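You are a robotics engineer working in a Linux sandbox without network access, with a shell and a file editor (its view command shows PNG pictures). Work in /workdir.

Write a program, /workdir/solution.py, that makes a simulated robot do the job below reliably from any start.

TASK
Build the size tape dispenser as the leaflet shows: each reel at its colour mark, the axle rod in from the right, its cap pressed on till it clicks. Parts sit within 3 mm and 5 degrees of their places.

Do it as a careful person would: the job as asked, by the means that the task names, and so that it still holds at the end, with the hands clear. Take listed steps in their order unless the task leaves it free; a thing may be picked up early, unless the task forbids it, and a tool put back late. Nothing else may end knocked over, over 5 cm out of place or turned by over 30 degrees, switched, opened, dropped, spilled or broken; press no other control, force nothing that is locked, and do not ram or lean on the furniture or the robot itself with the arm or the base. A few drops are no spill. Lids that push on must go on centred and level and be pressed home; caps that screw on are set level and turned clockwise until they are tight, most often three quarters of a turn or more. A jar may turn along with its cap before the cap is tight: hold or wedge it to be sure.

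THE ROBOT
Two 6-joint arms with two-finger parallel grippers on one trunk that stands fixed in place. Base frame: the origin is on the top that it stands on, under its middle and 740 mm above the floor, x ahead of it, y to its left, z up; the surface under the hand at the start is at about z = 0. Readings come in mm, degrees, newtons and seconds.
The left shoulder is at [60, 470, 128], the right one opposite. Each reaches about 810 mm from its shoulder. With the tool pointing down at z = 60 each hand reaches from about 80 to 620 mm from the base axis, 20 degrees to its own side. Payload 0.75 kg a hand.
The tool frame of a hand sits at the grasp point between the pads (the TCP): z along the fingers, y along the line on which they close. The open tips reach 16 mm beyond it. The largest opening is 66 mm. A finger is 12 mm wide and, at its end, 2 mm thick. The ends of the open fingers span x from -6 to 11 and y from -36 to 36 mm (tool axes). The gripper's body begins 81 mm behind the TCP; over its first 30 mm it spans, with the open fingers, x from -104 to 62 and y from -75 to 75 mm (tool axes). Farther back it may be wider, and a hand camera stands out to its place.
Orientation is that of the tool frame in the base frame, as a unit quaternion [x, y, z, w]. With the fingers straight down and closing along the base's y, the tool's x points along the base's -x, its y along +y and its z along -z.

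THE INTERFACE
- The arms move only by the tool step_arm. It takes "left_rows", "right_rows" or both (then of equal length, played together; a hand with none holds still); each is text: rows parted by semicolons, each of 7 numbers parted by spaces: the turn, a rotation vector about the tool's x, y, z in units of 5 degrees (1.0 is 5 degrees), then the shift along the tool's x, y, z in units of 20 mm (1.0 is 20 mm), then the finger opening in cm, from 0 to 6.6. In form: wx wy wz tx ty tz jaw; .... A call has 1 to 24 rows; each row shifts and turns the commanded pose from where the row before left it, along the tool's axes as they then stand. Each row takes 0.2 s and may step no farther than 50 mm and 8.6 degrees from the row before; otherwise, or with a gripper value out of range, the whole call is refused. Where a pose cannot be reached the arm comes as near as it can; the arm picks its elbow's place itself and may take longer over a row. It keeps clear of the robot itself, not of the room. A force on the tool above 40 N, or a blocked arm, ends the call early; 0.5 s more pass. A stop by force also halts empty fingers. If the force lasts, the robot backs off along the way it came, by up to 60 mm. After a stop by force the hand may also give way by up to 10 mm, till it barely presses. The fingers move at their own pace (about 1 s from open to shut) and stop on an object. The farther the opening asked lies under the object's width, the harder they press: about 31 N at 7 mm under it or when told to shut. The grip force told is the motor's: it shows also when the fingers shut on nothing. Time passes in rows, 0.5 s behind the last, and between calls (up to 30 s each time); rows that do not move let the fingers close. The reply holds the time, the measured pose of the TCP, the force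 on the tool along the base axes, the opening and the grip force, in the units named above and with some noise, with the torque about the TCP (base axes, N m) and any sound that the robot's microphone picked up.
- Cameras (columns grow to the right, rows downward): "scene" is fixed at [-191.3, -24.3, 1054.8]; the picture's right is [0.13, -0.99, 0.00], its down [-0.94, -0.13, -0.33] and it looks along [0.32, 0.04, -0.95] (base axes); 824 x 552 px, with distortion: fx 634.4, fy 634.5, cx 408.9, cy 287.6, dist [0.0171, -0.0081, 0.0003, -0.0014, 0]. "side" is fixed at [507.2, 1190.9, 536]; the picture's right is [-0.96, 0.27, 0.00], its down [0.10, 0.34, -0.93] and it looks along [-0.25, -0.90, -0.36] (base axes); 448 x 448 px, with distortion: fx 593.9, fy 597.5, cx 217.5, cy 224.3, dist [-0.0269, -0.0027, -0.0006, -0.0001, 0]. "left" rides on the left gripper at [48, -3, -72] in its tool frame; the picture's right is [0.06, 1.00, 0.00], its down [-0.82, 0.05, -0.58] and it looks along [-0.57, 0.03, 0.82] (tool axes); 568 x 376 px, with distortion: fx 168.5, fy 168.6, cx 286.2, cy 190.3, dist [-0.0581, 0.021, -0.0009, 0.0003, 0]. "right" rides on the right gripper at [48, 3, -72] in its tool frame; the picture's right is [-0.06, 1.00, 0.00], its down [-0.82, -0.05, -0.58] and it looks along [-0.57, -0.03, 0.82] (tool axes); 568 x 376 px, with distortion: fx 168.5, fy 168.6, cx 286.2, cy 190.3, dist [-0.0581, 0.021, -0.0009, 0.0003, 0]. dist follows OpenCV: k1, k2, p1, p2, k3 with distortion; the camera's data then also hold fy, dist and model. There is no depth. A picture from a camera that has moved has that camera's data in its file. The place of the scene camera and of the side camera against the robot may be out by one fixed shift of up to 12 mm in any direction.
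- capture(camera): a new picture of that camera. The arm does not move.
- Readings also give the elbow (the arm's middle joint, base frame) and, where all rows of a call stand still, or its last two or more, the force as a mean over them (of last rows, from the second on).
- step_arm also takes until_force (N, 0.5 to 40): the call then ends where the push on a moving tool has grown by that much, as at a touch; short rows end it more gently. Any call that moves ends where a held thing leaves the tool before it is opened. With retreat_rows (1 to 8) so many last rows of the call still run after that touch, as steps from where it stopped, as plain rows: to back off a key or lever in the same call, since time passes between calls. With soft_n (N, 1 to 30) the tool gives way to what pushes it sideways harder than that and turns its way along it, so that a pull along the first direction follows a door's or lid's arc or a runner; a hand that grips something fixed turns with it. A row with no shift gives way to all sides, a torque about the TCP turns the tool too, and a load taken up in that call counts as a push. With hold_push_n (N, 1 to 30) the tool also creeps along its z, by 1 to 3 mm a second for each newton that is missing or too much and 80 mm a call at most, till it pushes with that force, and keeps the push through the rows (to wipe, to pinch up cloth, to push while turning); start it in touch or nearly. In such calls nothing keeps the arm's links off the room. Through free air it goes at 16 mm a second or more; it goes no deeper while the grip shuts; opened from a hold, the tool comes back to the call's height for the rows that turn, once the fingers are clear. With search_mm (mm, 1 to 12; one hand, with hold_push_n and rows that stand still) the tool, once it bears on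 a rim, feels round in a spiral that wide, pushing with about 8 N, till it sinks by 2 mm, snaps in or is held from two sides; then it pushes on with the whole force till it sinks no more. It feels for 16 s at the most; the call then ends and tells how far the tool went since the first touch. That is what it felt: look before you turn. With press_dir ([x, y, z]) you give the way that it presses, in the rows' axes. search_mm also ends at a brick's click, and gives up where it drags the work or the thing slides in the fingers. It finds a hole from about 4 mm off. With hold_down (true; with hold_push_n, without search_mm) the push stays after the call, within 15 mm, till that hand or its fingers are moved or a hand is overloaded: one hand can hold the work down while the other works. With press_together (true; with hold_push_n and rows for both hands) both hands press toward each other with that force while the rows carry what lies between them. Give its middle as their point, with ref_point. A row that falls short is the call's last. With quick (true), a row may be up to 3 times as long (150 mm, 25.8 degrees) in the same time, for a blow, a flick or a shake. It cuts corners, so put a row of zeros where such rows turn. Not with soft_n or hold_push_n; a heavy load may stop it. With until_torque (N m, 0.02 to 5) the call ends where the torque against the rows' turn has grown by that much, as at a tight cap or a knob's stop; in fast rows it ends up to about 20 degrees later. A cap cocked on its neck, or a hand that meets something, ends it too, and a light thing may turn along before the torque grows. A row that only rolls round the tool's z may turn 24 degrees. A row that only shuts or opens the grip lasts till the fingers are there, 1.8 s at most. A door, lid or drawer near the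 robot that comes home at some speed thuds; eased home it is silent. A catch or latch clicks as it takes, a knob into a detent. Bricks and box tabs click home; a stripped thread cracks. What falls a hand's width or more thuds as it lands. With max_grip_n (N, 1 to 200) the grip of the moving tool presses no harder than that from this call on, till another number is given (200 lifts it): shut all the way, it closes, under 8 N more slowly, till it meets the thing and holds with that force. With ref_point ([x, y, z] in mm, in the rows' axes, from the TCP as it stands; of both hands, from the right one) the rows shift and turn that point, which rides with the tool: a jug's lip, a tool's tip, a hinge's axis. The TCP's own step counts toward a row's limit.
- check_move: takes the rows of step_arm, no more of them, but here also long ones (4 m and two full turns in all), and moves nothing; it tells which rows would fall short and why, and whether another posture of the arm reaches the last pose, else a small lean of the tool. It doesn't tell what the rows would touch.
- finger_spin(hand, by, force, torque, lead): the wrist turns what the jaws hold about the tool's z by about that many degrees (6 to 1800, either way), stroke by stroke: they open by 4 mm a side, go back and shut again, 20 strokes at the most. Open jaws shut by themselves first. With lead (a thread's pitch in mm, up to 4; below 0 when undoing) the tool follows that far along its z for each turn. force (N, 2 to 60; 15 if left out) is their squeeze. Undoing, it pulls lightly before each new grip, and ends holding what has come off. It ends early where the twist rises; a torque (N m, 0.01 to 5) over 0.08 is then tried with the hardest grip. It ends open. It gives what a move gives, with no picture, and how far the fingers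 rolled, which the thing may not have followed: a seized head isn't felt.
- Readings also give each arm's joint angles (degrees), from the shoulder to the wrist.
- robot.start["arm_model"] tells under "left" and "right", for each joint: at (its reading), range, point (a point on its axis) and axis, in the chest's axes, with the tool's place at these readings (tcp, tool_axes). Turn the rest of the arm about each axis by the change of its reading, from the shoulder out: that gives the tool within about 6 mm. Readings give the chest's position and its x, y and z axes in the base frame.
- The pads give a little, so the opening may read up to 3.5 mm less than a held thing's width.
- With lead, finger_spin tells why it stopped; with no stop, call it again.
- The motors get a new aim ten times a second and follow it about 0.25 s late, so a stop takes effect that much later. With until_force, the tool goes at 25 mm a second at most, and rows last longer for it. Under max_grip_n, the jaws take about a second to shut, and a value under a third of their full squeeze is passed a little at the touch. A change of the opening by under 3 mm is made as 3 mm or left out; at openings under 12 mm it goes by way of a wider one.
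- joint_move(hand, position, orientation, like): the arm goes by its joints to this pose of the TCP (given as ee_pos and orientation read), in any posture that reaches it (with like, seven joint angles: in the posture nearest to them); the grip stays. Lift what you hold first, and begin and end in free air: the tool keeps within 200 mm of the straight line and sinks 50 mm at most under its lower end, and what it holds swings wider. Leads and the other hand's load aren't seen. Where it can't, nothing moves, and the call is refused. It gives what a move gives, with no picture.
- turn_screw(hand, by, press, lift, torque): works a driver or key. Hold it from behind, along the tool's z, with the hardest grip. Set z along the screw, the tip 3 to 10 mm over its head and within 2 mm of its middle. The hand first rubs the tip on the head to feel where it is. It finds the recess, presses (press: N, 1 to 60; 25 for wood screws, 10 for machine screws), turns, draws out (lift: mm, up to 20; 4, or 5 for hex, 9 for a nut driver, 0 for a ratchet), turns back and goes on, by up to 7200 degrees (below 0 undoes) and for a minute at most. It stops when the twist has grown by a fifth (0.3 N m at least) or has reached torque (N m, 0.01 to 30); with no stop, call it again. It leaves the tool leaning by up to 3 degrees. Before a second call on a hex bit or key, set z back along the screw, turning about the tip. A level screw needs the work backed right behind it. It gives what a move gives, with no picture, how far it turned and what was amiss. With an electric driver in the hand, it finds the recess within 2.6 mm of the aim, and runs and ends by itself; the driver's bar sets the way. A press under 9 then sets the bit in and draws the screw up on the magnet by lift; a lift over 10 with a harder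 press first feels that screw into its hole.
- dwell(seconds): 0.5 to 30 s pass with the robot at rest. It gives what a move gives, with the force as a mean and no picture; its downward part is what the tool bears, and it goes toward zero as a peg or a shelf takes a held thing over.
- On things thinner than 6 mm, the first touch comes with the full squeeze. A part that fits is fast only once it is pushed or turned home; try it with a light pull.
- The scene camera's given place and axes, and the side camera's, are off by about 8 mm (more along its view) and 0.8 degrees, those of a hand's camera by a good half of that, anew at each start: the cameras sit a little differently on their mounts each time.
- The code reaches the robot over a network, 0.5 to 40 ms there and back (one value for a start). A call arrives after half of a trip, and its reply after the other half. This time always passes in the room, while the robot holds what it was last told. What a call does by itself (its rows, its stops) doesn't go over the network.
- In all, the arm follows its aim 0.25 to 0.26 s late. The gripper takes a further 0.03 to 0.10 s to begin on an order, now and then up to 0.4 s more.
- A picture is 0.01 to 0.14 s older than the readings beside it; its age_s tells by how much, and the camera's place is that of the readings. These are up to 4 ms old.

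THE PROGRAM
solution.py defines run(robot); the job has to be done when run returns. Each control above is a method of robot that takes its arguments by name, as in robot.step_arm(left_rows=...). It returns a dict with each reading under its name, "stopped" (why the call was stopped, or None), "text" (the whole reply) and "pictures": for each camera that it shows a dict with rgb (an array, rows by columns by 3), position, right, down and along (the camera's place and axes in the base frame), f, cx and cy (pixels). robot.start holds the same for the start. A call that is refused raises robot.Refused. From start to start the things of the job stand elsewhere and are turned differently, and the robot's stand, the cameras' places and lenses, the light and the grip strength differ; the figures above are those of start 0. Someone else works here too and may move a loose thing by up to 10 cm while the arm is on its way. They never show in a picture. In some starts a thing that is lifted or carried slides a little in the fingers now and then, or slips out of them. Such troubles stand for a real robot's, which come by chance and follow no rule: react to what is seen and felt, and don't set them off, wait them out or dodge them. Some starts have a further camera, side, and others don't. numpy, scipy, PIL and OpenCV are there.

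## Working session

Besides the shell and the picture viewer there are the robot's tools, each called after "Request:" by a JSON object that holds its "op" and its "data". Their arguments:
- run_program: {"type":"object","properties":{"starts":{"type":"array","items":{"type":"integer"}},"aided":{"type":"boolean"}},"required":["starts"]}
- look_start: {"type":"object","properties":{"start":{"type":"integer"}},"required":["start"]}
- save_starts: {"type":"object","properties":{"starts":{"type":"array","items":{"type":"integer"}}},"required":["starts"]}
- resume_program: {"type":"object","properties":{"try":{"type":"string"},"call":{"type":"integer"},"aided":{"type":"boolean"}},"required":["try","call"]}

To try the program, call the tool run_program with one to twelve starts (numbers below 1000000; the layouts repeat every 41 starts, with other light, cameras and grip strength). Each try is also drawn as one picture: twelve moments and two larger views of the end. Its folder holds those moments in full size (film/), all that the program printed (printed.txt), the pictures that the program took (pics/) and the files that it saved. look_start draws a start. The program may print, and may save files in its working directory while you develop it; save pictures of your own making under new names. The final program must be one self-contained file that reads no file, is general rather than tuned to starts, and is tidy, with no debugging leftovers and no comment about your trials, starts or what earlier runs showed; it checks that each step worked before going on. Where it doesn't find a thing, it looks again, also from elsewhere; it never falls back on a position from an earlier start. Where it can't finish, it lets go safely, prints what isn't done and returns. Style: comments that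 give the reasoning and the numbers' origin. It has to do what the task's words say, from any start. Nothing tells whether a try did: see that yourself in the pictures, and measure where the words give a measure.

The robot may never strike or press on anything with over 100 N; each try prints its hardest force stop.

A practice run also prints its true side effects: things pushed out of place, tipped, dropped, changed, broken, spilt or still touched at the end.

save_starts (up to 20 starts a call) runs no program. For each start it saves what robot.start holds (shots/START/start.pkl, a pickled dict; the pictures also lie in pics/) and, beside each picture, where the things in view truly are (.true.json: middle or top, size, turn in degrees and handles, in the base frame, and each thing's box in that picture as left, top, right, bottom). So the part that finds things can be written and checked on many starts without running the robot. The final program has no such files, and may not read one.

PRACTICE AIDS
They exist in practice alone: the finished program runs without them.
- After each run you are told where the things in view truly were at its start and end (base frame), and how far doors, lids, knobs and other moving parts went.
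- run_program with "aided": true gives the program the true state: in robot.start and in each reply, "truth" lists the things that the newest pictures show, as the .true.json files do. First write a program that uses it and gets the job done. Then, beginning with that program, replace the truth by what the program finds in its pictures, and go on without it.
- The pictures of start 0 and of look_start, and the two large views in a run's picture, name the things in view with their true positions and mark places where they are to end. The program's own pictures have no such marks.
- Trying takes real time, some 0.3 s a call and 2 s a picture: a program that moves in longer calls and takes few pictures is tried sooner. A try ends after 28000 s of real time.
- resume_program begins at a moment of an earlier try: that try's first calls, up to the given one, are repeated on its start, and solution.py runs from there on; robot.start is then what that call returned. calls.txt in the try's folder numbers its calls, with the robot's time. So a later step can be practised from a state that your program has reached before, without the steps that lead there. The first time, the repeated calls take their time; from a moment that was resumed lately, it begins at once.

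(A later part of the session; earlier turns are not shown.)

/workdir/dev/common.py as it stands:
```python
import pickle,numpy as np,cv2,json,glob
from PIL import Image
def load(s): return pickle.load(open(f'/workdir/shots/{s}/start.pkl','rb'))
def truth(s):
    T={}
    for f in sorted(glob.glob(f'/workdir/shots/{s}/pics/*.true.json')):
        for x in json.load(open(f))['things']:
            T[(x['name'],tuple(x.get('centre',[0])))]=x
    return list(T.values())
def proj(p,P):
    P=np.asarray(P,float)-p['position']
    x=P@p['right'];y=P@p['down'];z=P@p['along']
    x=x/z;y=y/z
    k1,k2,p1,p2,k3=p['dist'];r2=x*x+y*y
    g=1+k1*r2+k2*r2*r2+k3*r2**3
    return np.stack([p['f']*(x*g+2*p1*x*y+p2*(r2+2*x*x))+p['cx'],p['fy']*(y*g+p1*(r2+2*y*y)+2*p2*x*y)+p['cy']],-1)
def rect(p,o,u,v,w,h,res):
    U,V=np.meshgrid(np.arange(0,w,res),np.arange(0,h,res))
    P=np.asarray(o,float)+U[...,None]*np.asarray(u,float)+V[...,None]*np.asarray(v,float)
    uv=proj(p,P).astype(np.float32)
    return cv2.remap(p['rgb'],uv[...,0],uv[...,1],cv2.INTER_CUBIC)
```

View /workdir/v/a.png

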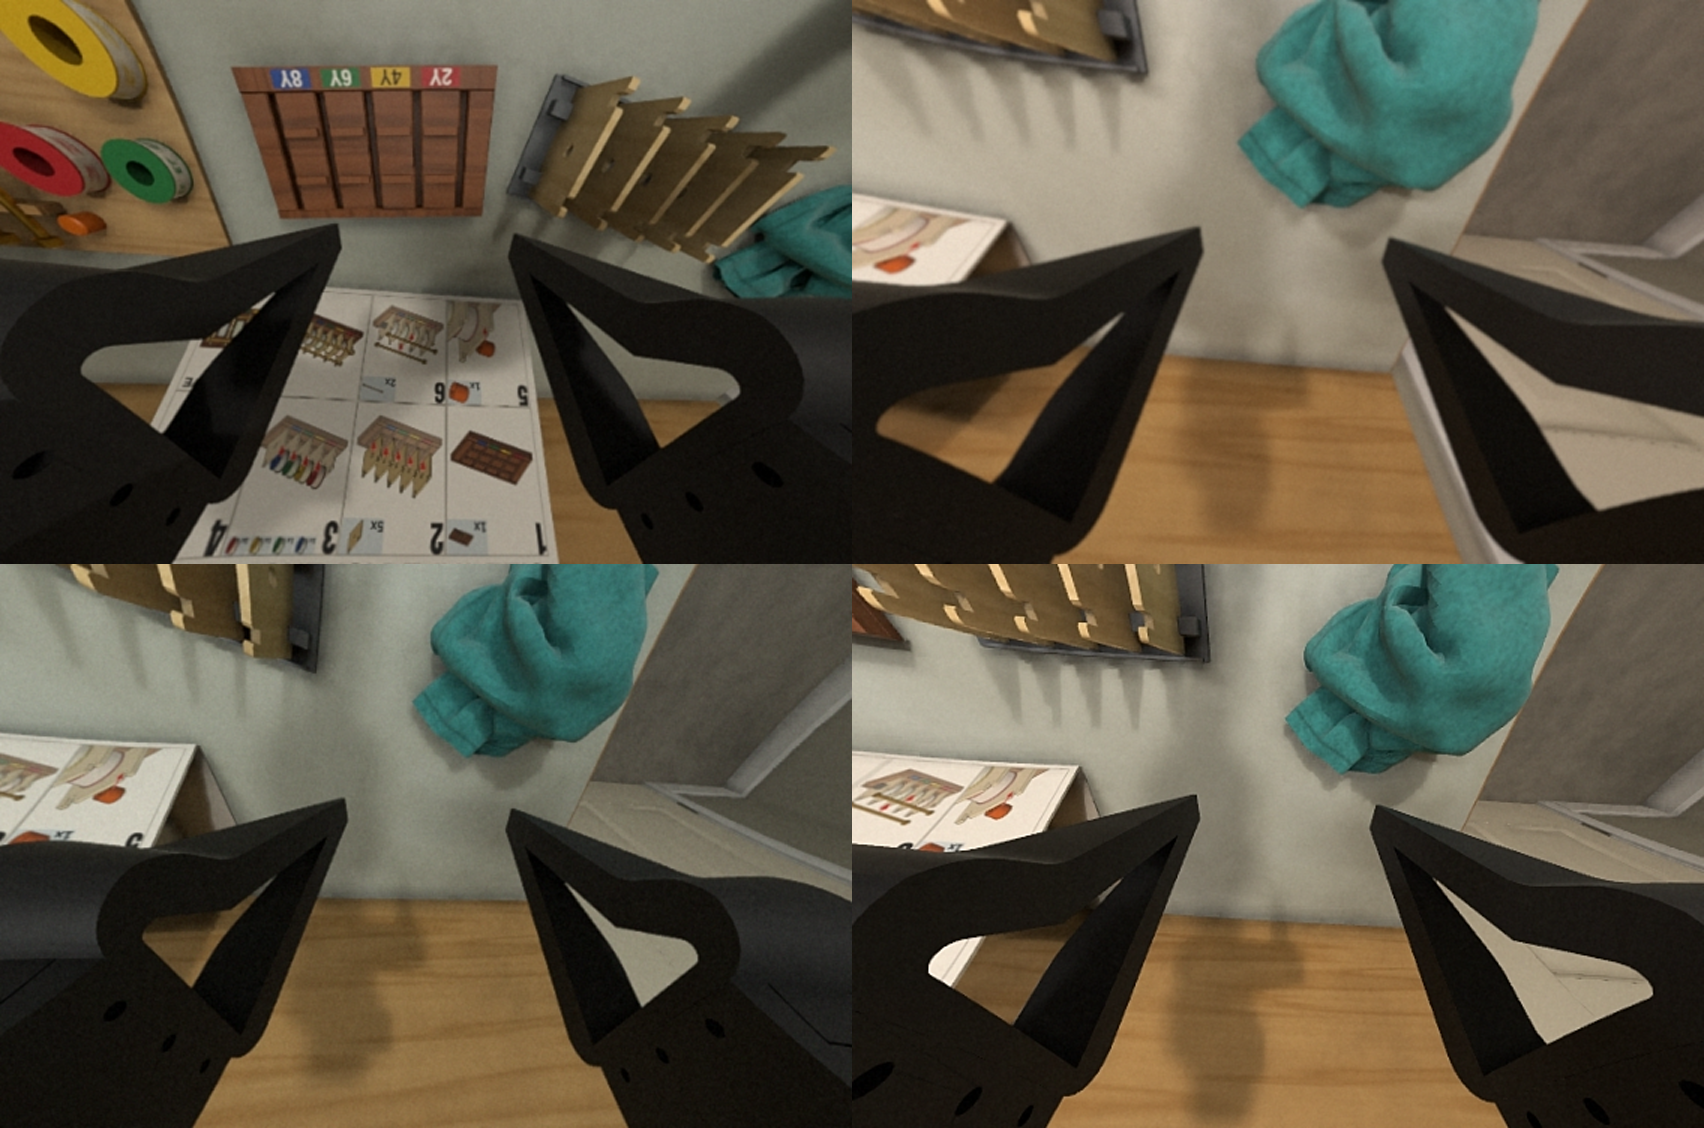

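View /workdir/v/b.png

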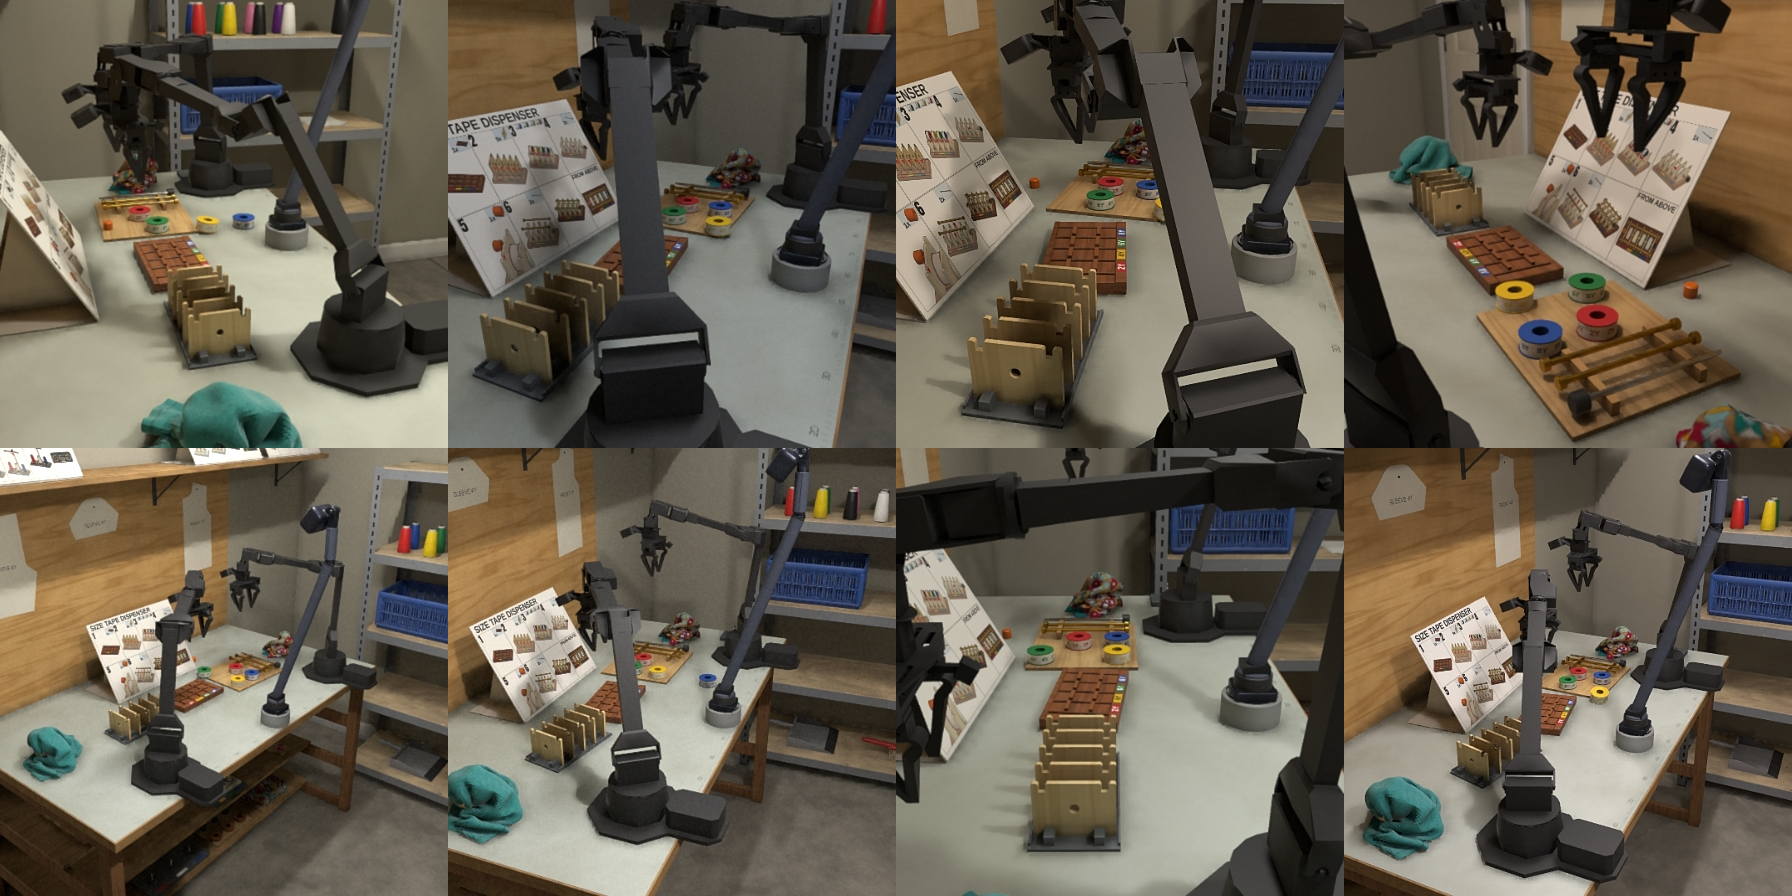

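```bash
cd /workdir; cat > dev/lib0.py <<'E'
import numpy as np, pickle, time
from scipy.spatial.transform import Rotation as Rot
np.set_printoptions(precision=2,suppress=True,linewidth=200)
def pose(p,R):
    T=np.eye(4);T[:3,:3]=R;T[:3,3]=p;return T
def reading(r,h): return pose(r[h+'_ee_pos'],Rot.from_quat(r[h+'_orientation']).as_matrix())
DOWN=np.diag([-1.,1,-1])
def R_(ax,d): return Rot.from_euler(ax,d,degrees=True).as_matrix()
def rows(A,B,jaw,step=25,ang=6,n=None):
    d=B[:3,3]-A[:3,3]; w=Rot.from_matrix(A[:3,:3].T@B[:3,:3]).as_rotvec()
    n=n or max(1,int(np.ceil(max(np.linalg.norm(d)/step,np.degrees(np.linalg.norm(w))/ang))))
    out=[];R=A[:3,:3]
    for i in range(n):
        out.append(list(np.degrees(w/n)/5)+list(R.T@d/n/20)+[jaw/10]); R=R@Rot.from_rotvec(w/n).as_matrix()
    return out
def txt(rs): return ';'.join(' '.join('%.4f'%v for v in r) for r in rs)
def err(A,B): return np.r_[B[:3,3]-A[:3,3],np.degrees(Rot.from_matrix(B[:3,:3]@A[:3,:3].T).as_rotvec())]
E
cat dev/lib0.py > solution.py; cat >> solution.py <<'E'
def run(robot):
    r=robot.start
    print([a for a in dir(robot) if not a.startswith('_')])
    h='left'
    T0=reading(r,h)
    def st(s,**k):
        t=time.time()
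        r=robot.step_arm(left_rows=s,**k)
        print(s[:40],k,'t',r['time'],err(T0,reading(r,h)),r['left_ft_force'],r['stopped'],list(r['pictures']),round(time.time()-t,2))
        return r
    r=st('0 0 0 0 0 0 6.6'); print(r['text']); print(r.keys())
    for i in range(3): st('0 0 0 0 0 0 6.6')
    st('0 0 0 0 2 0 6.6')
    for i in range(2): st('0 0 0 0 0 0 6.6')
    for i in range(8): st('0 0 0 0 -0.05 0 6.6')
    for i in range(8): st('0 0 0 0 0 0.05 6.6')
    for i in range(12): st('0 0 0 0 0 -0.05 6.6')
    for i in range(8): st('0 0 0 0.05 0 0 6.6')
    for i in range(8): st('0 0 0.1 0 0 0 6.6')
    for i in range(8): st('0.1 0 0 0 0 0 6.6')
    st('1.5 0 0 0 2 0 6.6')
    st('-1.5 0 0 0 0 0 6.6')
    r=robot.capture(camera='left'); print(r.keys(), r['text'])
    print(robot.check_move(left_rows='0 0 0 0 -20 0 6.6'))
E
```

```text
(no output)
```

Request:
{"op": "run_program", "data": {"starts": [5], "aided": true}}

```text
start 5: the program ran to its end; ended at 46 s after 63 calls; force stops 0; side effects: none; picture: runs/004_start5/film.png
truly, at the start (base frame, mm): tape dispenser base middle [328.0, 25.0, 14.0], turned -86.0 degrees; plywood divider middle [346.0, 367.0, 43.0], turned -101.0 degrees; plywood divider middle [338.0, 326.0, 43.0], turned -101.0 degrees; plywood divider middle [329.0, 285.0, 43.0], turned -101.0 degrees; plywood divider middle [321.0, 244.0, 43.0], turned -101.0 degrees; plywood divider middle [313.0, 203.0, 43.0], turned -101.0 degrees; size tape reel middle [359.0, -280.0, 20.0], turned -90.0 degrees; size tape reel middle [275.0, -198.0, 20.0], turned -50.0 degrees; size tape reel middle [359.0, -198.0, 20.0], turned -10.0 degrees; size tape reel middle [110.0, -212.0, 12.0], turned -175.0 degrees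; axle rod middle [347.0, -415.0, 26.0], turned -90.0 degrees; guide roller middle [347.0, -339.0, 26.0], turned -90.0 degrees; guide roller middle [347.0, -377.0, 26.0], turned -90.0 degrees; end cap middle [421.0, -303.0, 18.0], turned 122.0 degrees; tape dispenser leaflet middle [596.0, 13.0, 133.0], turned -91.0 degrees; divider holder middle [329.0, 285.0, 10.0], turned -101.0 degrees
truly, at the end (base frame, mm): tape dispenser base middle [328.0, 25.0, 14.0], turned -86.0 degrees; plywood divider middle [346.0, 367.0, 43.0], turned -101.0 degrees; plywood divider middle [338.0, 326.0, 43.0], turned -101.0 degrees; plywood divider middle [329.0, 285.0, 43.0], turned -101.0 degrees; plywood divider middle [321.0, 244.0, 43.0], turned -101.0 degrees; plywood divider middle [313.0, 203.0, 43.0], turned -101.0 degrees; size tape reel middle [359.0, -280.0, 20.0], turned -90.0 degrees; size tape reel middle [275.0, -198.0, 20.0], turned -50.0 degrees; size tape reel middle [359.0, -198.0, 20.0], turned -10.0 degrees; size tape reel middle [110.0, -212.0, 12.0], turned -175.0 degrees; axle rod middle [347.0, -415.0, 26.0], turned -90.0 degrees; guide roller middle [347.0, -339.0, 26.0], turned -90.0 degrees; guide roller middle [347.0, -377.0, 26.0], turned -90.0 degrees; end cap middle [421.0, -303.0, 18.0], turned 122.0 degrees; divider holder middle [329.0, 285.0, 10.0], turned -101.0 degrees; tape dispenser leaflet middle [596.0, 13.0, 133.0], turned -91.0 degrees
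ear posture reaches the last pose from here)', 'left hand would fall short': 'row 1 (row 1: the arm is stretched; short by 258.0 mm and 0.0 degrees; no clear posture reaches the last pose from here)', 'truth': [{'name': 'tape dispenser base', 'centre': [328.0, 25.0, 14.0], 'size': [220.0, 128.0, 27.0], 'yaw': -86.0, 'tilt': 0, 'foot_top_z': [0.0, 27.0]}, {'name': 'plywood divider', 'centre': [346.0, 367.0, 43.0], 'size': [6.0, 100.0, 75.0], 'yaw': -101.0, 'tilt': 0, 'foot_top_z': [5.0, 80.0]}, {'name': 'plywood divider', 'centre': [338.0, 326.0, 43.0], 'size': [6.0, 100.0, 75.0], 'yaw': -101.0, 'tilt': 0, 'foot_top_z': [5.0, 80.0]}, {'name': 'plywood divider', 'centre': [329.0, 285.0, 43.0], 'size': [6.0, 100.0, 75.0], 'yaw': -101.0, 'tilt': 0, 'foot_top_z': [5.0, 80.0]}, {'name': 'plywood divider', 'centre': [321.0, 244.0, 43.0], 'size': [6.0, 100.0, 75.0], 'yaw': -101.0, 'tilt': 0, 'foot_top_z': [5.0, 80.0]}, {'name': 'plywood divider', 'centre': [313.0, 203.0, 43.0], 'size': [6.0, 100.0, 75.0], 'yaw': -101.0, 'tilt': 0, 'foot_top_z': [5.0, 80.0]}, {'name': 'size tape reel', 'centre': [359.0, -280.0, 20.0], 'size': [56.0, 56.0, 24.0], 'yaw': -90.0, 'tilt': 0, 'foot_top_z': [8.0, 32.0]}, {'name': 'size tape reel', 'centre': [275.0, -198.0, 20.0], 'size': [56.0, 56.0, 24.0], 'yaw': -50.0, 'tilt': 0, 'foot_top_z': [8.0, 32.0]}, {'name': 'size tape reel', 'centre': [359.0, -198.0, 20.0], 'size': [56.0, 56.0, 24.0], 'yaw': -10.0, 'tilt': 0, 'foot_top_z': [8.0, 32.0]}, {'name': 'size tape reel', 'centre': [110.0, -212.0, 12.0], 'size': [56.0, 56.0, 24.0], 'yaw': -175.0, 'tilt': 0, 'foot_top_z': [0.0, 24.0]}, {'name': 'axle rod', 'centre': [347.0, -415.0, 26.0], 'size': [24.0, 24.0, 206.0], 'yaw': -90.0, 'tilt': 90, 'foot_top_z': [12.0, 40.0]}, {'name': 'guide roller', 'centre':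 [347.0, -339.0, 26.0], 'size': [16.0, 16.0, 200.0], 'yaw': -90.0, 'tilt': 90, 'foot_top_z': [17.0, 35.0]}, {'name': 'guide roller', 'centre': [347.0, -377.0, 26.0], 'size': [16.0, 16.0, 200.0], 'yaw': -90.0, 'tilt': 90, 'foot_top_z': [17.0, 35.0]}, {'name': 'end cap', 'centre': [421.0, -303.0, 18.0], 'size': [22.0, 22.0, 20.0], 'yaw': 122.0, 'tilt': 0, 'foot_top_z': [8.0, 28.0]}, {'name': 'divider holder', 'centre': [329.0, 285.0, 10.0], 'size': [220.0, 110.0, 19.0], 'yaw': -101.0, 'tilt': 0, 'foot_top_z': [0.0, 19.0]}, {'name': 'tape dispenser leaflet', 'centre': [596.0, 13.0, 133.0], 'size': [420.0, 193.0, 265.0], 'yaw': -91.0, 'tilt': 0, 'foot_top_z': [0.0, 265.0]}], 'pictures': {}}
```

```bash
cd /workdir/runs/004_start5; ls . pics film | head -40; cut -c1-260 printed.txt; head -5 calls.txt
```

```text
.:
calls.txt
film
film.png
pics
printed.txt
solution.py

film:
00_0s.png
01_5s.png
02_10s.png
03_10s.png
04_16s.png
05_21s.png
06_26s.png
07_31s.png
08_36s.png
09_36s.png
10_42s.png
11_46s.png

pics:
000_left.json
000_left.png
000_right.json
000_right.png
000_scene.json
000_scene.png
000_side.json
000_side.png
070_left.json
070_left.png
['Refused', 'start']
0 0 0 0 0 0 6.6 {} t 0.8 [0.1 0.  0.  0.  0.  0. ] [0.5, -1.3, 0.4] None [] 0.8
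time: 0.8
left_ee_pos: [344.4, 74.6, 213.7]
left_orientation: [0.004, 1.0, 0.009, -0.007]
left_ft_force: [0.5, -1.3, 0.4]
left_mean force: [0.94, -1.0, 0.74]
left_moment: [-0.02, 0.05, -0.01]
left_finger_gap: 66.1
left_grip_force: 0.1
left_joint angles: [54.3, 28.6, 0.0, 51.7, 0.1, 101.0, 53.8]
left_elbow: [174.0, 311.0, 362.9]
right_ee_pos: [344.2, -345.2, 318.5]
right_orientation: [-0.001, 1.0, -0.004, -0.007]
right_ft_force: [0.3, 0.3, 0.9]
right_mean force: [0.14, -0.62, 0.72]
right_moment: [-0.01, 0.14, 0.07]
right_finger_gap: 66.1
right_grip_force: 0.1
right_joint angles: [23.8, -6.3, 0.0, 79.8, -0.1, 107.5, 23.6]
right_elbow: [83.9, -459.1, 432.9]
left joints allow a turn about the tool's z of: [220.0, -120.0]
chest position: [0.2, -0.0, 128.0]
chest axes: [[1.0, 0.0, 0.0], [0.0, 1.0, 0.0], [0.0, 0.0, 1.0]]
dict_keys(['stopped', 'text', 'time', 'left_ee_pos', 'left_orientation', 'left_ft_force', 'left_mean force', 'left_moment', 'left_finger_gap', 'left_grip_force', 'left_joint angles', 'left_elbow', 'right_ee_pos', 'right_orientation', 'right_ft_force', 'right_m
0 0 0 0 0 0 6.6 {} t 1.5 [0.1 0.  0.  0.  0.  0. ] [0.5, -1.6, 1.4] None [] 0.89
0 0 0 0 0 0 6.6 {} t 2.3 [0.1 0.  0.  0.  0.  0. ] [2.0, -0.7, 1.2] None [] 0.9
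0 0 0 0 0 0 6.6 {} t 3.0 [0. 0. 0. 0. 0. 0.] [1.8, -1.1, 0.2] None [] 0.63
0 0 0 0 2 0 6.6 {} t 3.7 [-0.9  36.9  -1.3   0.23  0.23  0.34] [7.6, -12.1, 4.3] None [] 1.04
0 0 0 0 0 0 6.6 {} t 4.5 [-1.5  38.1  -2.1   0.35  0.34  0.23] [9.2, -11.2, 4.2] None [] 0.91
0 0 0 0 0 0 6.6 {} t 5.2 [-1.6  38.2  -2.    0.35  0.34  0.23] [8.1, -11.0, 3.7] None [] 0.78
0 0 0 0 -0.05 0 6.6 {} t 6.0 [-1.6  38.2  -2.    0.35  0.34  0.23] [2.3, -4.2, 0.5] None [] 1.65
0 0 0 0 -0.05 0 6.6 {} t 6.7 [-1.5  38.2  -1.9   0.23  0.34  0.23] [0.2, -0.6, -1.8] None [] 0.9
0 0 0 0 -0.05 0 6.6 {} t 7.5 [-1.5  38.2  -1.7   0.23  0.23  0.23] [-4.6, 5.1, -4.6] None [] 0.87
0 0 0 0 -0.05 0 6.6 {} t 8.2 [-1.2  37.5  -0.6   0.12  0.11  0.23] [-6.2, 7.6, -4.3] None [] 0.89
0 0 0 0 -0.05 0 6.6 {} t 8.9 [-1.1  37.4  -0.5   0.12  0.11  0.23] [-6.9, 7.9, -4.2] None [] 0.95
0 0 0 0 -0.05 0 6.6 {} t 9.7 [ 0.   36.1   2.1  -0.23 -0.12  0.23] [-8.3, 10.7, -5.7] None [] 0.95
0 0 0 0 -0.05 0 6.6 {} t 10.4 [ 0.5  35.4   1.4  -0.11 -0.12  0.23] [-7.7, 11.0, -5.0] None [] 0.73
0 0 0 0 -0.05 0 6.6 {} t 11.2 [ 0.6  34.7   1.5  -0.11 -0.12  0.23] [-7.9, 11.6, -5.3] None [] 1.54
0 0 0 0 0 0.05 6.6 {} t 11.9 [ 0.7  34.6   1.6  -0.11 -0.12  0.23] [-6.9, 9.7, -4.9] None [] 0.87
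0 0 0 0 0 0.05 6.6 {} t 12.6 [ 0.7  34.5   1.6  -0.11 -0.12  0.23] [-4.1, 5.8, -2.6] None [] 0.87
0 0 0 0 0 0.05 6.6 {} t 13.4 [ 0.6  33.7   1.8  -0.23 -0.23  0.11] [-1.9, 3.0, -0.8] None [] 0.83
0 0 0 0 0 0.05 6.6 {} t 14.1 [ 1.4  32.6   1.2  -0.57 -0.46  0.11] [2.3, -2.0, 3.2] None [] 0.86
0 0 0 0 0 0.05 6.6 {} t 14.9 [ 1.3  32.7   1.   -0.57 -0.46  0.11] [2.3, -2.3, 3.7] None [] 0.91
0 0 0 0 0 0.05 6.6 {} t 15.6 [ 1.4  32.6  -0.8  -0.57 -0.46  0.11] [2.0, -2.9, 3.6] None [] 0.95
0 0 0 0 0 0.05 6.6 {} t 16.3 [ 1.4  32.6  -1.8  -0.57 -0.46  0.11] [3.1, -3.6, 4.5] None [] 1.46
0 0 0 0 0 0.05 6.6 {} t 17.1 [ 1.5  32.5  -3.8  -0.57 -0.46  0.11] [2.1, -3.7, 4.3] None [] 0.65
0 0 0 0 0 -0.05 6.6 {} t 17.8 [ 1.5  32.5  -3.9  -0.46 -0.46  0.11] [-0.2, 1.4, 1.3] None [] 0.6
0 0 0 0 0 -0.05 6.6 {} t 18.6 [ 1.   33.   -4.   -0.34 -0.34  0.11] [-1.2, 3.0, -1.7] None [] 0.84
0 0 0 0 0 -0.05 6.6 {} t 19.3 [ 0.8  33.4  -3.7  -0.23 -0.23  0.11] [-0.2, 1.5, -0.8] None [] 0.99
0 0 0 0 0 -0.05 6.6 {} t 20.1 [ 0.1  33.9  -4.    0.   -0.    0.11] [-5.7, 8.0, -4.7] None [] 0.75
0 0 0 0 0 -0.05 6.6 {} t 20.8 [ 0.1  34.1  -2.9   0.   -0.    0.11] [-5.7, 9.3, -5.3] None [] 0.55
0 0 0 0 0 -0.05 6.6 {} t 21.5 [ 0.2  33.6  -0.4  -0.12 -0.11 -0.  ] [-7.4, 10.6, -5.3] None [] 1.67
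0 0 0 0 0 -0.05 6.6 {} t 22.3 [ 0.3  33.5  -0.3  -0.12 -0.11 -0.  ] [-5.7, 8.9, -5.0] None [] 0.77
0 0 0 0 0 -0.05 6.6 {} t 23.0 [ 0.2  33.6   0.6  -0.12 -0.11 -0.  ] [-8.3, 10.9, -5.2] None [] 0.77
0 0 0 0 0 -0.05 6.6 {} t 23.8 [ 0.   33.8   1.1   0.   -0.    0.11] [-6.1, 10.1, -6.4] None [] 0.8
0 0 0 0 0 -0.05 6.6 {} t 24.5 [-0.2  34.1   2.3   0.   -0.    0.11] [-6.6, 9.9, -5.3] None [] 0.7
0 0 0 0 0 -0.05 6.6 {} t 25.2 [-0.4  34.2   3.4   0.   -0.    0.11] [-6.8, 9.4, -5.5] None [] 0.61
0 0 0 0 0 -0.05 6.6 {} t 26.0 [-0.4  34.2   4.6   0.   -0.    0.11] [-7.7, 8.9, -5.6] None [] 0.56
0 0 0 0.05 0 0 6.6 {} t 26.7 [-0.5  34.2   4.7   0.   -0.    0.11] [-6.7, 9.1, -5.7] None [] 1.73
0 0 0 0.05 0 0 6.6 {} t 27.5 [-0.8  33.8   5.    0.   -0.    0.11] [-6.9, 9.6, -5.4] None [] 0.63
0 0 0 0.05 0 0 6.6 {} t 28.2 [-1.4  33.3   4.9   0.   -0.    0.11] [-2.8, 3.8, -2.0] None [] 0.58
0 0 0 0.05 0 0 6.6 {} t 28.9 [-1.9  32.9   4.9   0.   -0.    0.11] [2.6, -1.0, 1.2] None [] 0.49
0 0 0 0.05 0 0 6.6 {} t 29.7 [-2.3  32.4   4.5   0.   -0.12  0.11] [7.0, -7.8, 4.5] None [] 0.51
0 0 0 0.05 0 0 6.6 {} t 30.4 [-3.   32.3   3.8   0.12  0.11  0.11] [7.2, -8.9, 5.2] None [] 0.58
0 0 0 0.05 0 0 6.6 {} t 31.2 [-3.8  32.4   2.6   0.23  0.11  0.11] [8.4, -10.1, 4.8] None [] 1.09
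0 0 0 0.05 0 0 6.6 {} t 31.9 [-4.8  32.1   1.2   0.35  0.23  0.11] [9.7, -10.1, 4.1] None [] 1.24
0 0 0.1 0 0 0 6.6 {} t 32.6 [-5.2  32.3   0.1   0.35  0.23  0.11] [10.1, -11.4, 3.9] None [] 0.77
0 0 0.1 0 0 0 6.6 {} t 33.5 [-6.2  31.4   0.5   0.11  0.35 -0.34] [9.2, -10.4, 3.6] None [] 0.74
0 0 0.1 0 0 0 6.6 {} t 34.2 [-6.   31.6   0.6   0.34  0.35 -0.92] [4.3, -6.2, 0.0] None [] 0.6
0 0 0.1 0 0 0 6.6 {} t 35.0 [-6.   31.7   0.7   0.33  0.24 -1.49] [5.5, -6.1, 0.4] None [] 0.6
0 0 0.1 0 0 0 6.6 {} t 35.7 [-5.8  31.6   0.8   0.22  0.25 -1.95] [6.4, -8.7, 3.9] None [] 0.67
0 0 0.1 0 0 0 6.6 {} t 36.5 [-5.6  31.6   0.8   0.21  0.14 -2.41] [7.2, -9.3, 3.1] None [] 0.94
0 0 0.1 0 0 0 6.6 {} t 37.2 [-5.5  31.5   0.8   0.09  0.26 -3.09] [7.4, -8.6, 3.2] None [] 1.42
0 0 0.1 0 0 0 6.6 {} t 37.9 [-6.4  32.9   1.    0.32  0.49 -3.55] [-0.9, 2.1, -4.4] None [] 0.7
0.1 0 0 0 0 0 6.6 {} t 38.7 [-5.5  30.3   0.3  -0.25  0.15 -3.67] [8.6, -11.3, 4.2] None [] 0.59
0.1 0 0 0 0 0 6.6 {} t 39.4 [-6.4  29.9  -0.1  -0.48  0.38 -3.78] [9.6, -11.4, 5.0] None [] 0.54
0.1 0 0 0 0 0 6.6 {} t 40.1 [-6.9  29.   -0.6  -1.06  0.15 -3.89] [8.7, -11.4, 4.5] None [] 0.96
0.1 0 0 0 0 0 6.6 {} t 40.9 [-8.4  28.3  -0.4  -1.4   0.5  -3.77] [9.0, -12.6, 4.9] None [] 0.53
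0.1 0 0 0 0 0 6.6 {} t 41.6 [-8.1  28.1  -0.1  -1.97  0.39 -3.77] [6.7, -13.3, 4.6] None [] 0.57
0.1 0 0 0 0 0 6.6 {} t 42.4 [-8.5  28.8   0.6  -2.55  0.27 -3.76] [8.6, -12.3, 4.3] None [] 1.21
0.1 0 0 0 0 0 6.6 {} t 43.1 [-8.1  29.    0.7  -2.89  0.62 -3.64] [8.3, -11.2, 4.3] None [] 0.5
0.1 0 0 0 0 0 6.6 {} t 43.9 [-8.3  29.7   0.1  -3.46  0.39 -3.76] [8.5, -12.0, 5.1] None [] 0.56
1.5 0 0 0 2 0 6.6 {} t 44.8 [ -1.2   71.1   -1.1  -11.15   0.65  -3.25] [8.1, -8.9, 2.8] None [] 0.63
-1.5 0 0 0 0 0 6.6 {} t 45.5 [-4.9  73.3   3.2  -4.61  0.17 -3.75] [-6.8, 8.6, -5.2] None [] 0.62
dict_keys(['stopped', 'text', 'taken', 'truth', 'pictures']) taken
{'stopped': None, 'text': 'left hand would fall short: row 1 (row 1: the arm is stretched; short by 258.0 mm and 0.0 degrees; no clear posture reaches the last pose from here)', 'left hand would fall short': 'row 1 (row 1: the arm is stretched; short by 258.0 
1 0.8 s step_arm
2 1.5 s step_arm
3 2.3 s step_arm
4 3.0 s step_arm
5 3.7 s step_arm
```

```bash
cd /workdir; cat >> dev/lib0.py <<'E'
class A:
    def __init__(s,robot,h):
        s.rb=robot;s.h=h;s.cmd=reading(robot.start,h);s.jaw=66;s.r=robot.start;s.log=[]
    def go(s,p,R,jaw=None,**k):
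        if jaw is not None: s.jaw=jaw
        B=pose(p,R); rs=rows(s.cmd,B,s.jaw,step=35,ang=8)
        for i in range(0,len(rs),24):
            s.r=s.rb.step_arm(**{s.h+'_rows':txt(rs[i:i+24])},**k)
        s.cmd=B
        print(s.h,np.array(p),err(B,reading(s.r,s.h)),s.r[s.h+'_joint angles'],s.r[s.h+'_ft_force'],s.r['stopped'])
    def snap(s,cam=None):
        s.r=s.rb.dwell(seconds=0.5)
        c=s.rb.capture(camera=cam or s.h)
        LOG.append(dict(h=s.h,cam=cam or s.h,pic=c['pictures'][cam or s.h],r={k:v for k,v in s.r.items() if k not in('pictures',)},truth=c.get('truth'),cmd=s.cmd))
        pickle.dump(LOG,open('log.pkl','wb'))
LOG=[]
E
cat dev/lib0.py > solution.py; cat >> solution.py <<'E'
def run(robot):
    L=A(robot,'left');R=A(robot,'right')
    # start 3: base 337,0 ; holder 327,280
    for p,Q in [([337,0,120],DOWN),([350,0,70],DOWN),([300,0,70],R_('y',-20)@DOWN),([337,60,80],R_('z',-90)@DOWN),([337,20,60],R_('z',-90)@DOWN),([337,90,70],R_('z',-90)@R_('y',-25)@DOWN),
                ([337,100,150],DOWN),([327,196,130],DOWN),([327,280,120],DOWN),([327,196,130],DOWN),([327,130,130],R_('z',70)@DOWN),([327,130,70],R_('z',70)@DOWN),([327,130,200],R_('z',0)@DOWN),([300,300,250],DOWN)]:
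        L.go(p,Q);L.snap()
    for p,Q in [([340,-280,120],DOWN),([359,-280,60],DOWN),([290,-380,80],DOWN),([430,-380,80],DOWN),([347,-380,80],R_('z',90)@DOWN),([280,-400,70],R_('z',90)@DOWN),([420,-400,70],R_('z',90)@DOWN),([500,-251,70],DOWN),([540,-251,45],DOWN),([450,-251,150],DOWN),([337,-120,100],R_('z',90)@DOWN),([337,-50,70],R_('z',90)@DOWN)]:
        R.go(p,Q);R.snap()
    R.go([300,-300,250],DOWN);R.snap('scene');R.snap('side')
E
```

```text
(no output)
```

Request:
{"op": "run_program", "data": {"starts": [3], "aided": true}}

```text
start 3: the program ran to its end; ended at 74 s after 83 calls; force stops 0; side effects: none; picture: runs/005_start3/film.png
truly, at the start (base frame, mm): tape dispenser base middle [337.0, 0.0, 14.0], turned -90.0 degrees; plywood divider middle [327.0, 364.0, 43.0], turned -90.0 degrees; plywood divider middle [327.0, 322.0, 43.0], turned -90.0 degrees; plywood divider middle [327.0, 280.0, 43.0], turned -90.0 degrees; plywood divider middle [327.0, 238.0, 43.0], turned -90.0 degrees; plywood divider middle [327.0, 196.0, 43.0], turned -90.0 degrees; size tape reel middle [359.0, -280.0, 20.0], turned -90.0 degrees; size tape reel middle [292.0, -162.0, 20.0], turned 57.0 degrees; size tape reel middle [399.0, -186.0, 20.0], turned -173.0 degrees; size tape reel middle [275.0, -280.0, 20.0], turned 30.0 degrees; axle rod middle [347.0, -415.0, 26.0], turned -90.0 degrees; guide roller middle [347.0, -339.0, 26.0], turned -90.0 degrees; guide roller middle [347.0, -377.0, 26.0], turned -90.0 degrees; end cap middle [546.0, -251.0, 10.0], turned -94.0 degrees; tape dispenser leaflet middle [581.0, 9.0, 133.0], turned -88.0 degrees; reel board middle [347.0, -300.0, 13.0], turned -90.0 degrees
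truly, at the end (base frame, mm): tape dispenser base middle [337.0, 0.0, 14.0], turned -90.0 degrees; plywood divider middle [327.0, 364.0, 43.0], turned -90.0 degrees; plywood divider middle [327.0, 322.0, 43.0], turned -90.0 degrees; plywood divider middle [327.0, 280.0, 43.0], turned -90.0 degrees; plywood divider middle [327.0, 238.0, 43.0], turned -90.0 degrees; plywood divider middle [327.0, 196.0, 43.0], turned -90.0 degrees; size tape reel middle [359.0, -280.0, 20.0], turned -90.0 degrees; size tape reel middle [292.0, -162.0, 20.0], turned 57.0 degrees; size tape reel middle [399.0, -186.0, 20.0], turned -173.0 degrees; size tape reel middle [275.0, -280.0, 20.0], turned 30.0 degrees; axle rod middle [347.0, -415.0, 26.0], turned -90.0 degrees; guide roller middle [347.0, -339.0, 26.0], turned -90.0 degrees; guide roller middle [347.0, -377.0, 26.0], turned -90.0 degrees; end cap middle [546.0, -251.0, 10.0], turned -94.0 degrees; divider holder middle [327.0, 280.0, 10.0], turned -90.0 degrees; reel board middle [347.0, -300.0, 13.0], turned -90.0 degrees
9.7, -2.7] None
left [327 196 130] [ 1.3  -2.4  -1.4   0.    0.23  0.23] [45.8, 7.7, 0.0, 99.5, 0.3, 72.9, 45.9] [7.1, -7.5, 0.4] None
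left [327 280 120] [ 0.6  -3.4  -1.1  -0.34  0.23  0.11] [35.6, -1.5, 0.0, 113.3, 0.5, 68.3, 35.4] [7.5, -6.2, 0.6] None
left [327 196 130] [-1.3   2.9  -0.2  -0.46  0.23  0.11] [45.3, 6.4, 0.0, 101.0, 0.5, 72.4, 45.2] [-5.9, 6.9, -2.3] None
left [327 130 130] [-0.4   3.5   1.   -0.16  0.03  0.05] [51.6, 15.4, 0.0, 88.2, 0.1, 76.3, 121.6] [-6.3, 8.3, -2.1] None
left [327 130  70] [ 2.9  -1.2   7.5  -0.75 -0.53  0.21] [51.6, 19.2, 0.0, 93.3, 0.1, 66.7, 121.7] [2.0, -0.8, 3.3] None
left [327 130 200] [-0.1   1.9  -9.5   0.46  0.69  0.57] [51.6, 14.8, 0.0, 77.6, 0.3, 88.5, 52.1] [0.1, 1.0, -5.2] None
left [300 300 250] [ 1.2  -2.8  -0.2  -0.8  -0.23  0.  ] [35.3, -12.2, 0.0, 99.2, 0.5, 92.4, 35.3] [6.2, -4.9, 3.8] None
right [ 340 -280  120] [ 2.4  -1.5   5.    0.34 -0.46 -0.11] [33.8, -0.6, 0.0, 110.9, -0.1, 69.2, 33.9] [2.0, 0.1, 3.8] None
right [ 359 -280   60] [ 1.5   3.1   4.8   0.23 -0.57  0.  ] [32.8, 7.3, 0.0, 113.5, -0.2, 58.7, 32.9] [0.5, 2.2, 2.7] None
right [ 290 -380   80] [ 3.1   3.9   0.8  -0.11 -0.34  0.11] [22.0, -12.6, 0.0, 133.4, -0.2, 59.1, 22.0] [6.5, 4.0, -0.6] None
right [ 430 -380   80] [-4.2   0.9  -1.2  -0.11  0.23  0.  ] [14.0, 9.8, 0.0, 107.0, 0.0, 63.4, 14.0] [-8.4, -1.3, -0.4] None
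right [ 347 -380   80] [ 2.8  -0.8  -0.7   0.    0.16 -0.81] [17.1, -2.8, 0.0, 123.2, 0.0, 59.7, -72.2] [8.8, 1.4, -0.9] None
right [ 280 -400   70] [ 3.7   0.1   1.    0.08 -0.24 -0.4 ] [17.4, -14.7, 0.0, 137.5, 0.0, 57.0, -72.3] [7.0, 0.5, -0.6] None
right [ 420 -400   70] [-4.    1.4  -1.1   0.    0.16  0.16] [11.3, 8.4, 0.0, 111.0, 0.0, 60.8, -78.8] [-8.6, -0.4, -1.6] None
right [ 500 -251   70] [ 0.   -4.   -0.3  -0.23  0.34  0.11] [26.1, 30.6, 0.0, 76.1, 0.0, 73.7, 25.9] [-11.8, -6.8, -0.9] None
right [ 540 -251   45] [-3.1   1.4   1.8  -0.34  0.34  0.11] [24.9, 39.5, 0.0, 65.0, -0.1, 76.0, 24.7] [-15.4, -6.2, 2.0] None
right [ 450 -251  150] [ 4.1  -0.9  -6.3  -0.46  0.46  0.  ] [29.0, 19.6, 0.0, 79.5, -0.2, 81.6, 29.0] [11.2, 5.7, 1.7] None
right [ 337 -120  100] [ 2.5  -2.8  -0.6  -0.49 -0.16 -0.65] [51.4, 20.4, 0.0, 87.0, -0.5, 72.9, -37.8] [-3.5, -4.9, 0.8] None
right [337 -50  70] [ 0.8  -4.9  -3.7  -1.05  0.08 -0.16] [56.4, 33.1, 0.0, 72.5, -0.5, 75.4, -33.4] [-7.3, -11.1, -1.3] None
right [ 300 -300  250] [ 0.5   3.   -2.   -0.46  0.11  0.57] [36.0, -11.6, 0.0, 99.0, -0.4, 93.0, 35.3] [3.9, 3.6, 1.3] None
```

```bash
cd /workdir/dev; cat >> common.py <<'E'
def mont(ims,nc,path,sc=1.0,lab=None):
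    ims=[cv2.resize(i,None,fx=sc,fy=sc,interpolation=cv2.INTER_CUBIC if sc>1 else cv2.INTER_AREA) if sc!=1 else i.copy() for i in ims]
    H=max(i.shape[0] for i in ims);W=max(i.shape[1] for i in ims)
    out=np.zeros((H*((len(ims)+nc-1)//nc),W*nc,3),np.uint8)
    for k,i in enumerate(ims):
        i=np.ascontiguousarray(i)
        cv2.putText(i,str(lab[k] if lab else k),(3,16),0,0.6,(255,255,0),1)
        out[k//nc*H:k//nc*H+i.shape[0],k%nc*W:k%nc*W+i.shape[1]]=i
    Image.fromarray(out).save('/workdir/v/'+path)
E
python3 - <<'E'
from common import *
L=pickle.load(open('../runs/005_start3/log.pkl','rb'))
mont([l['pic']['rgb'] for l in L[:12]],3,'a.png')
mont([l['pic']['rgb'] for l in L[14:26]],3,'b.png')
E
```

```text
(no output)
```

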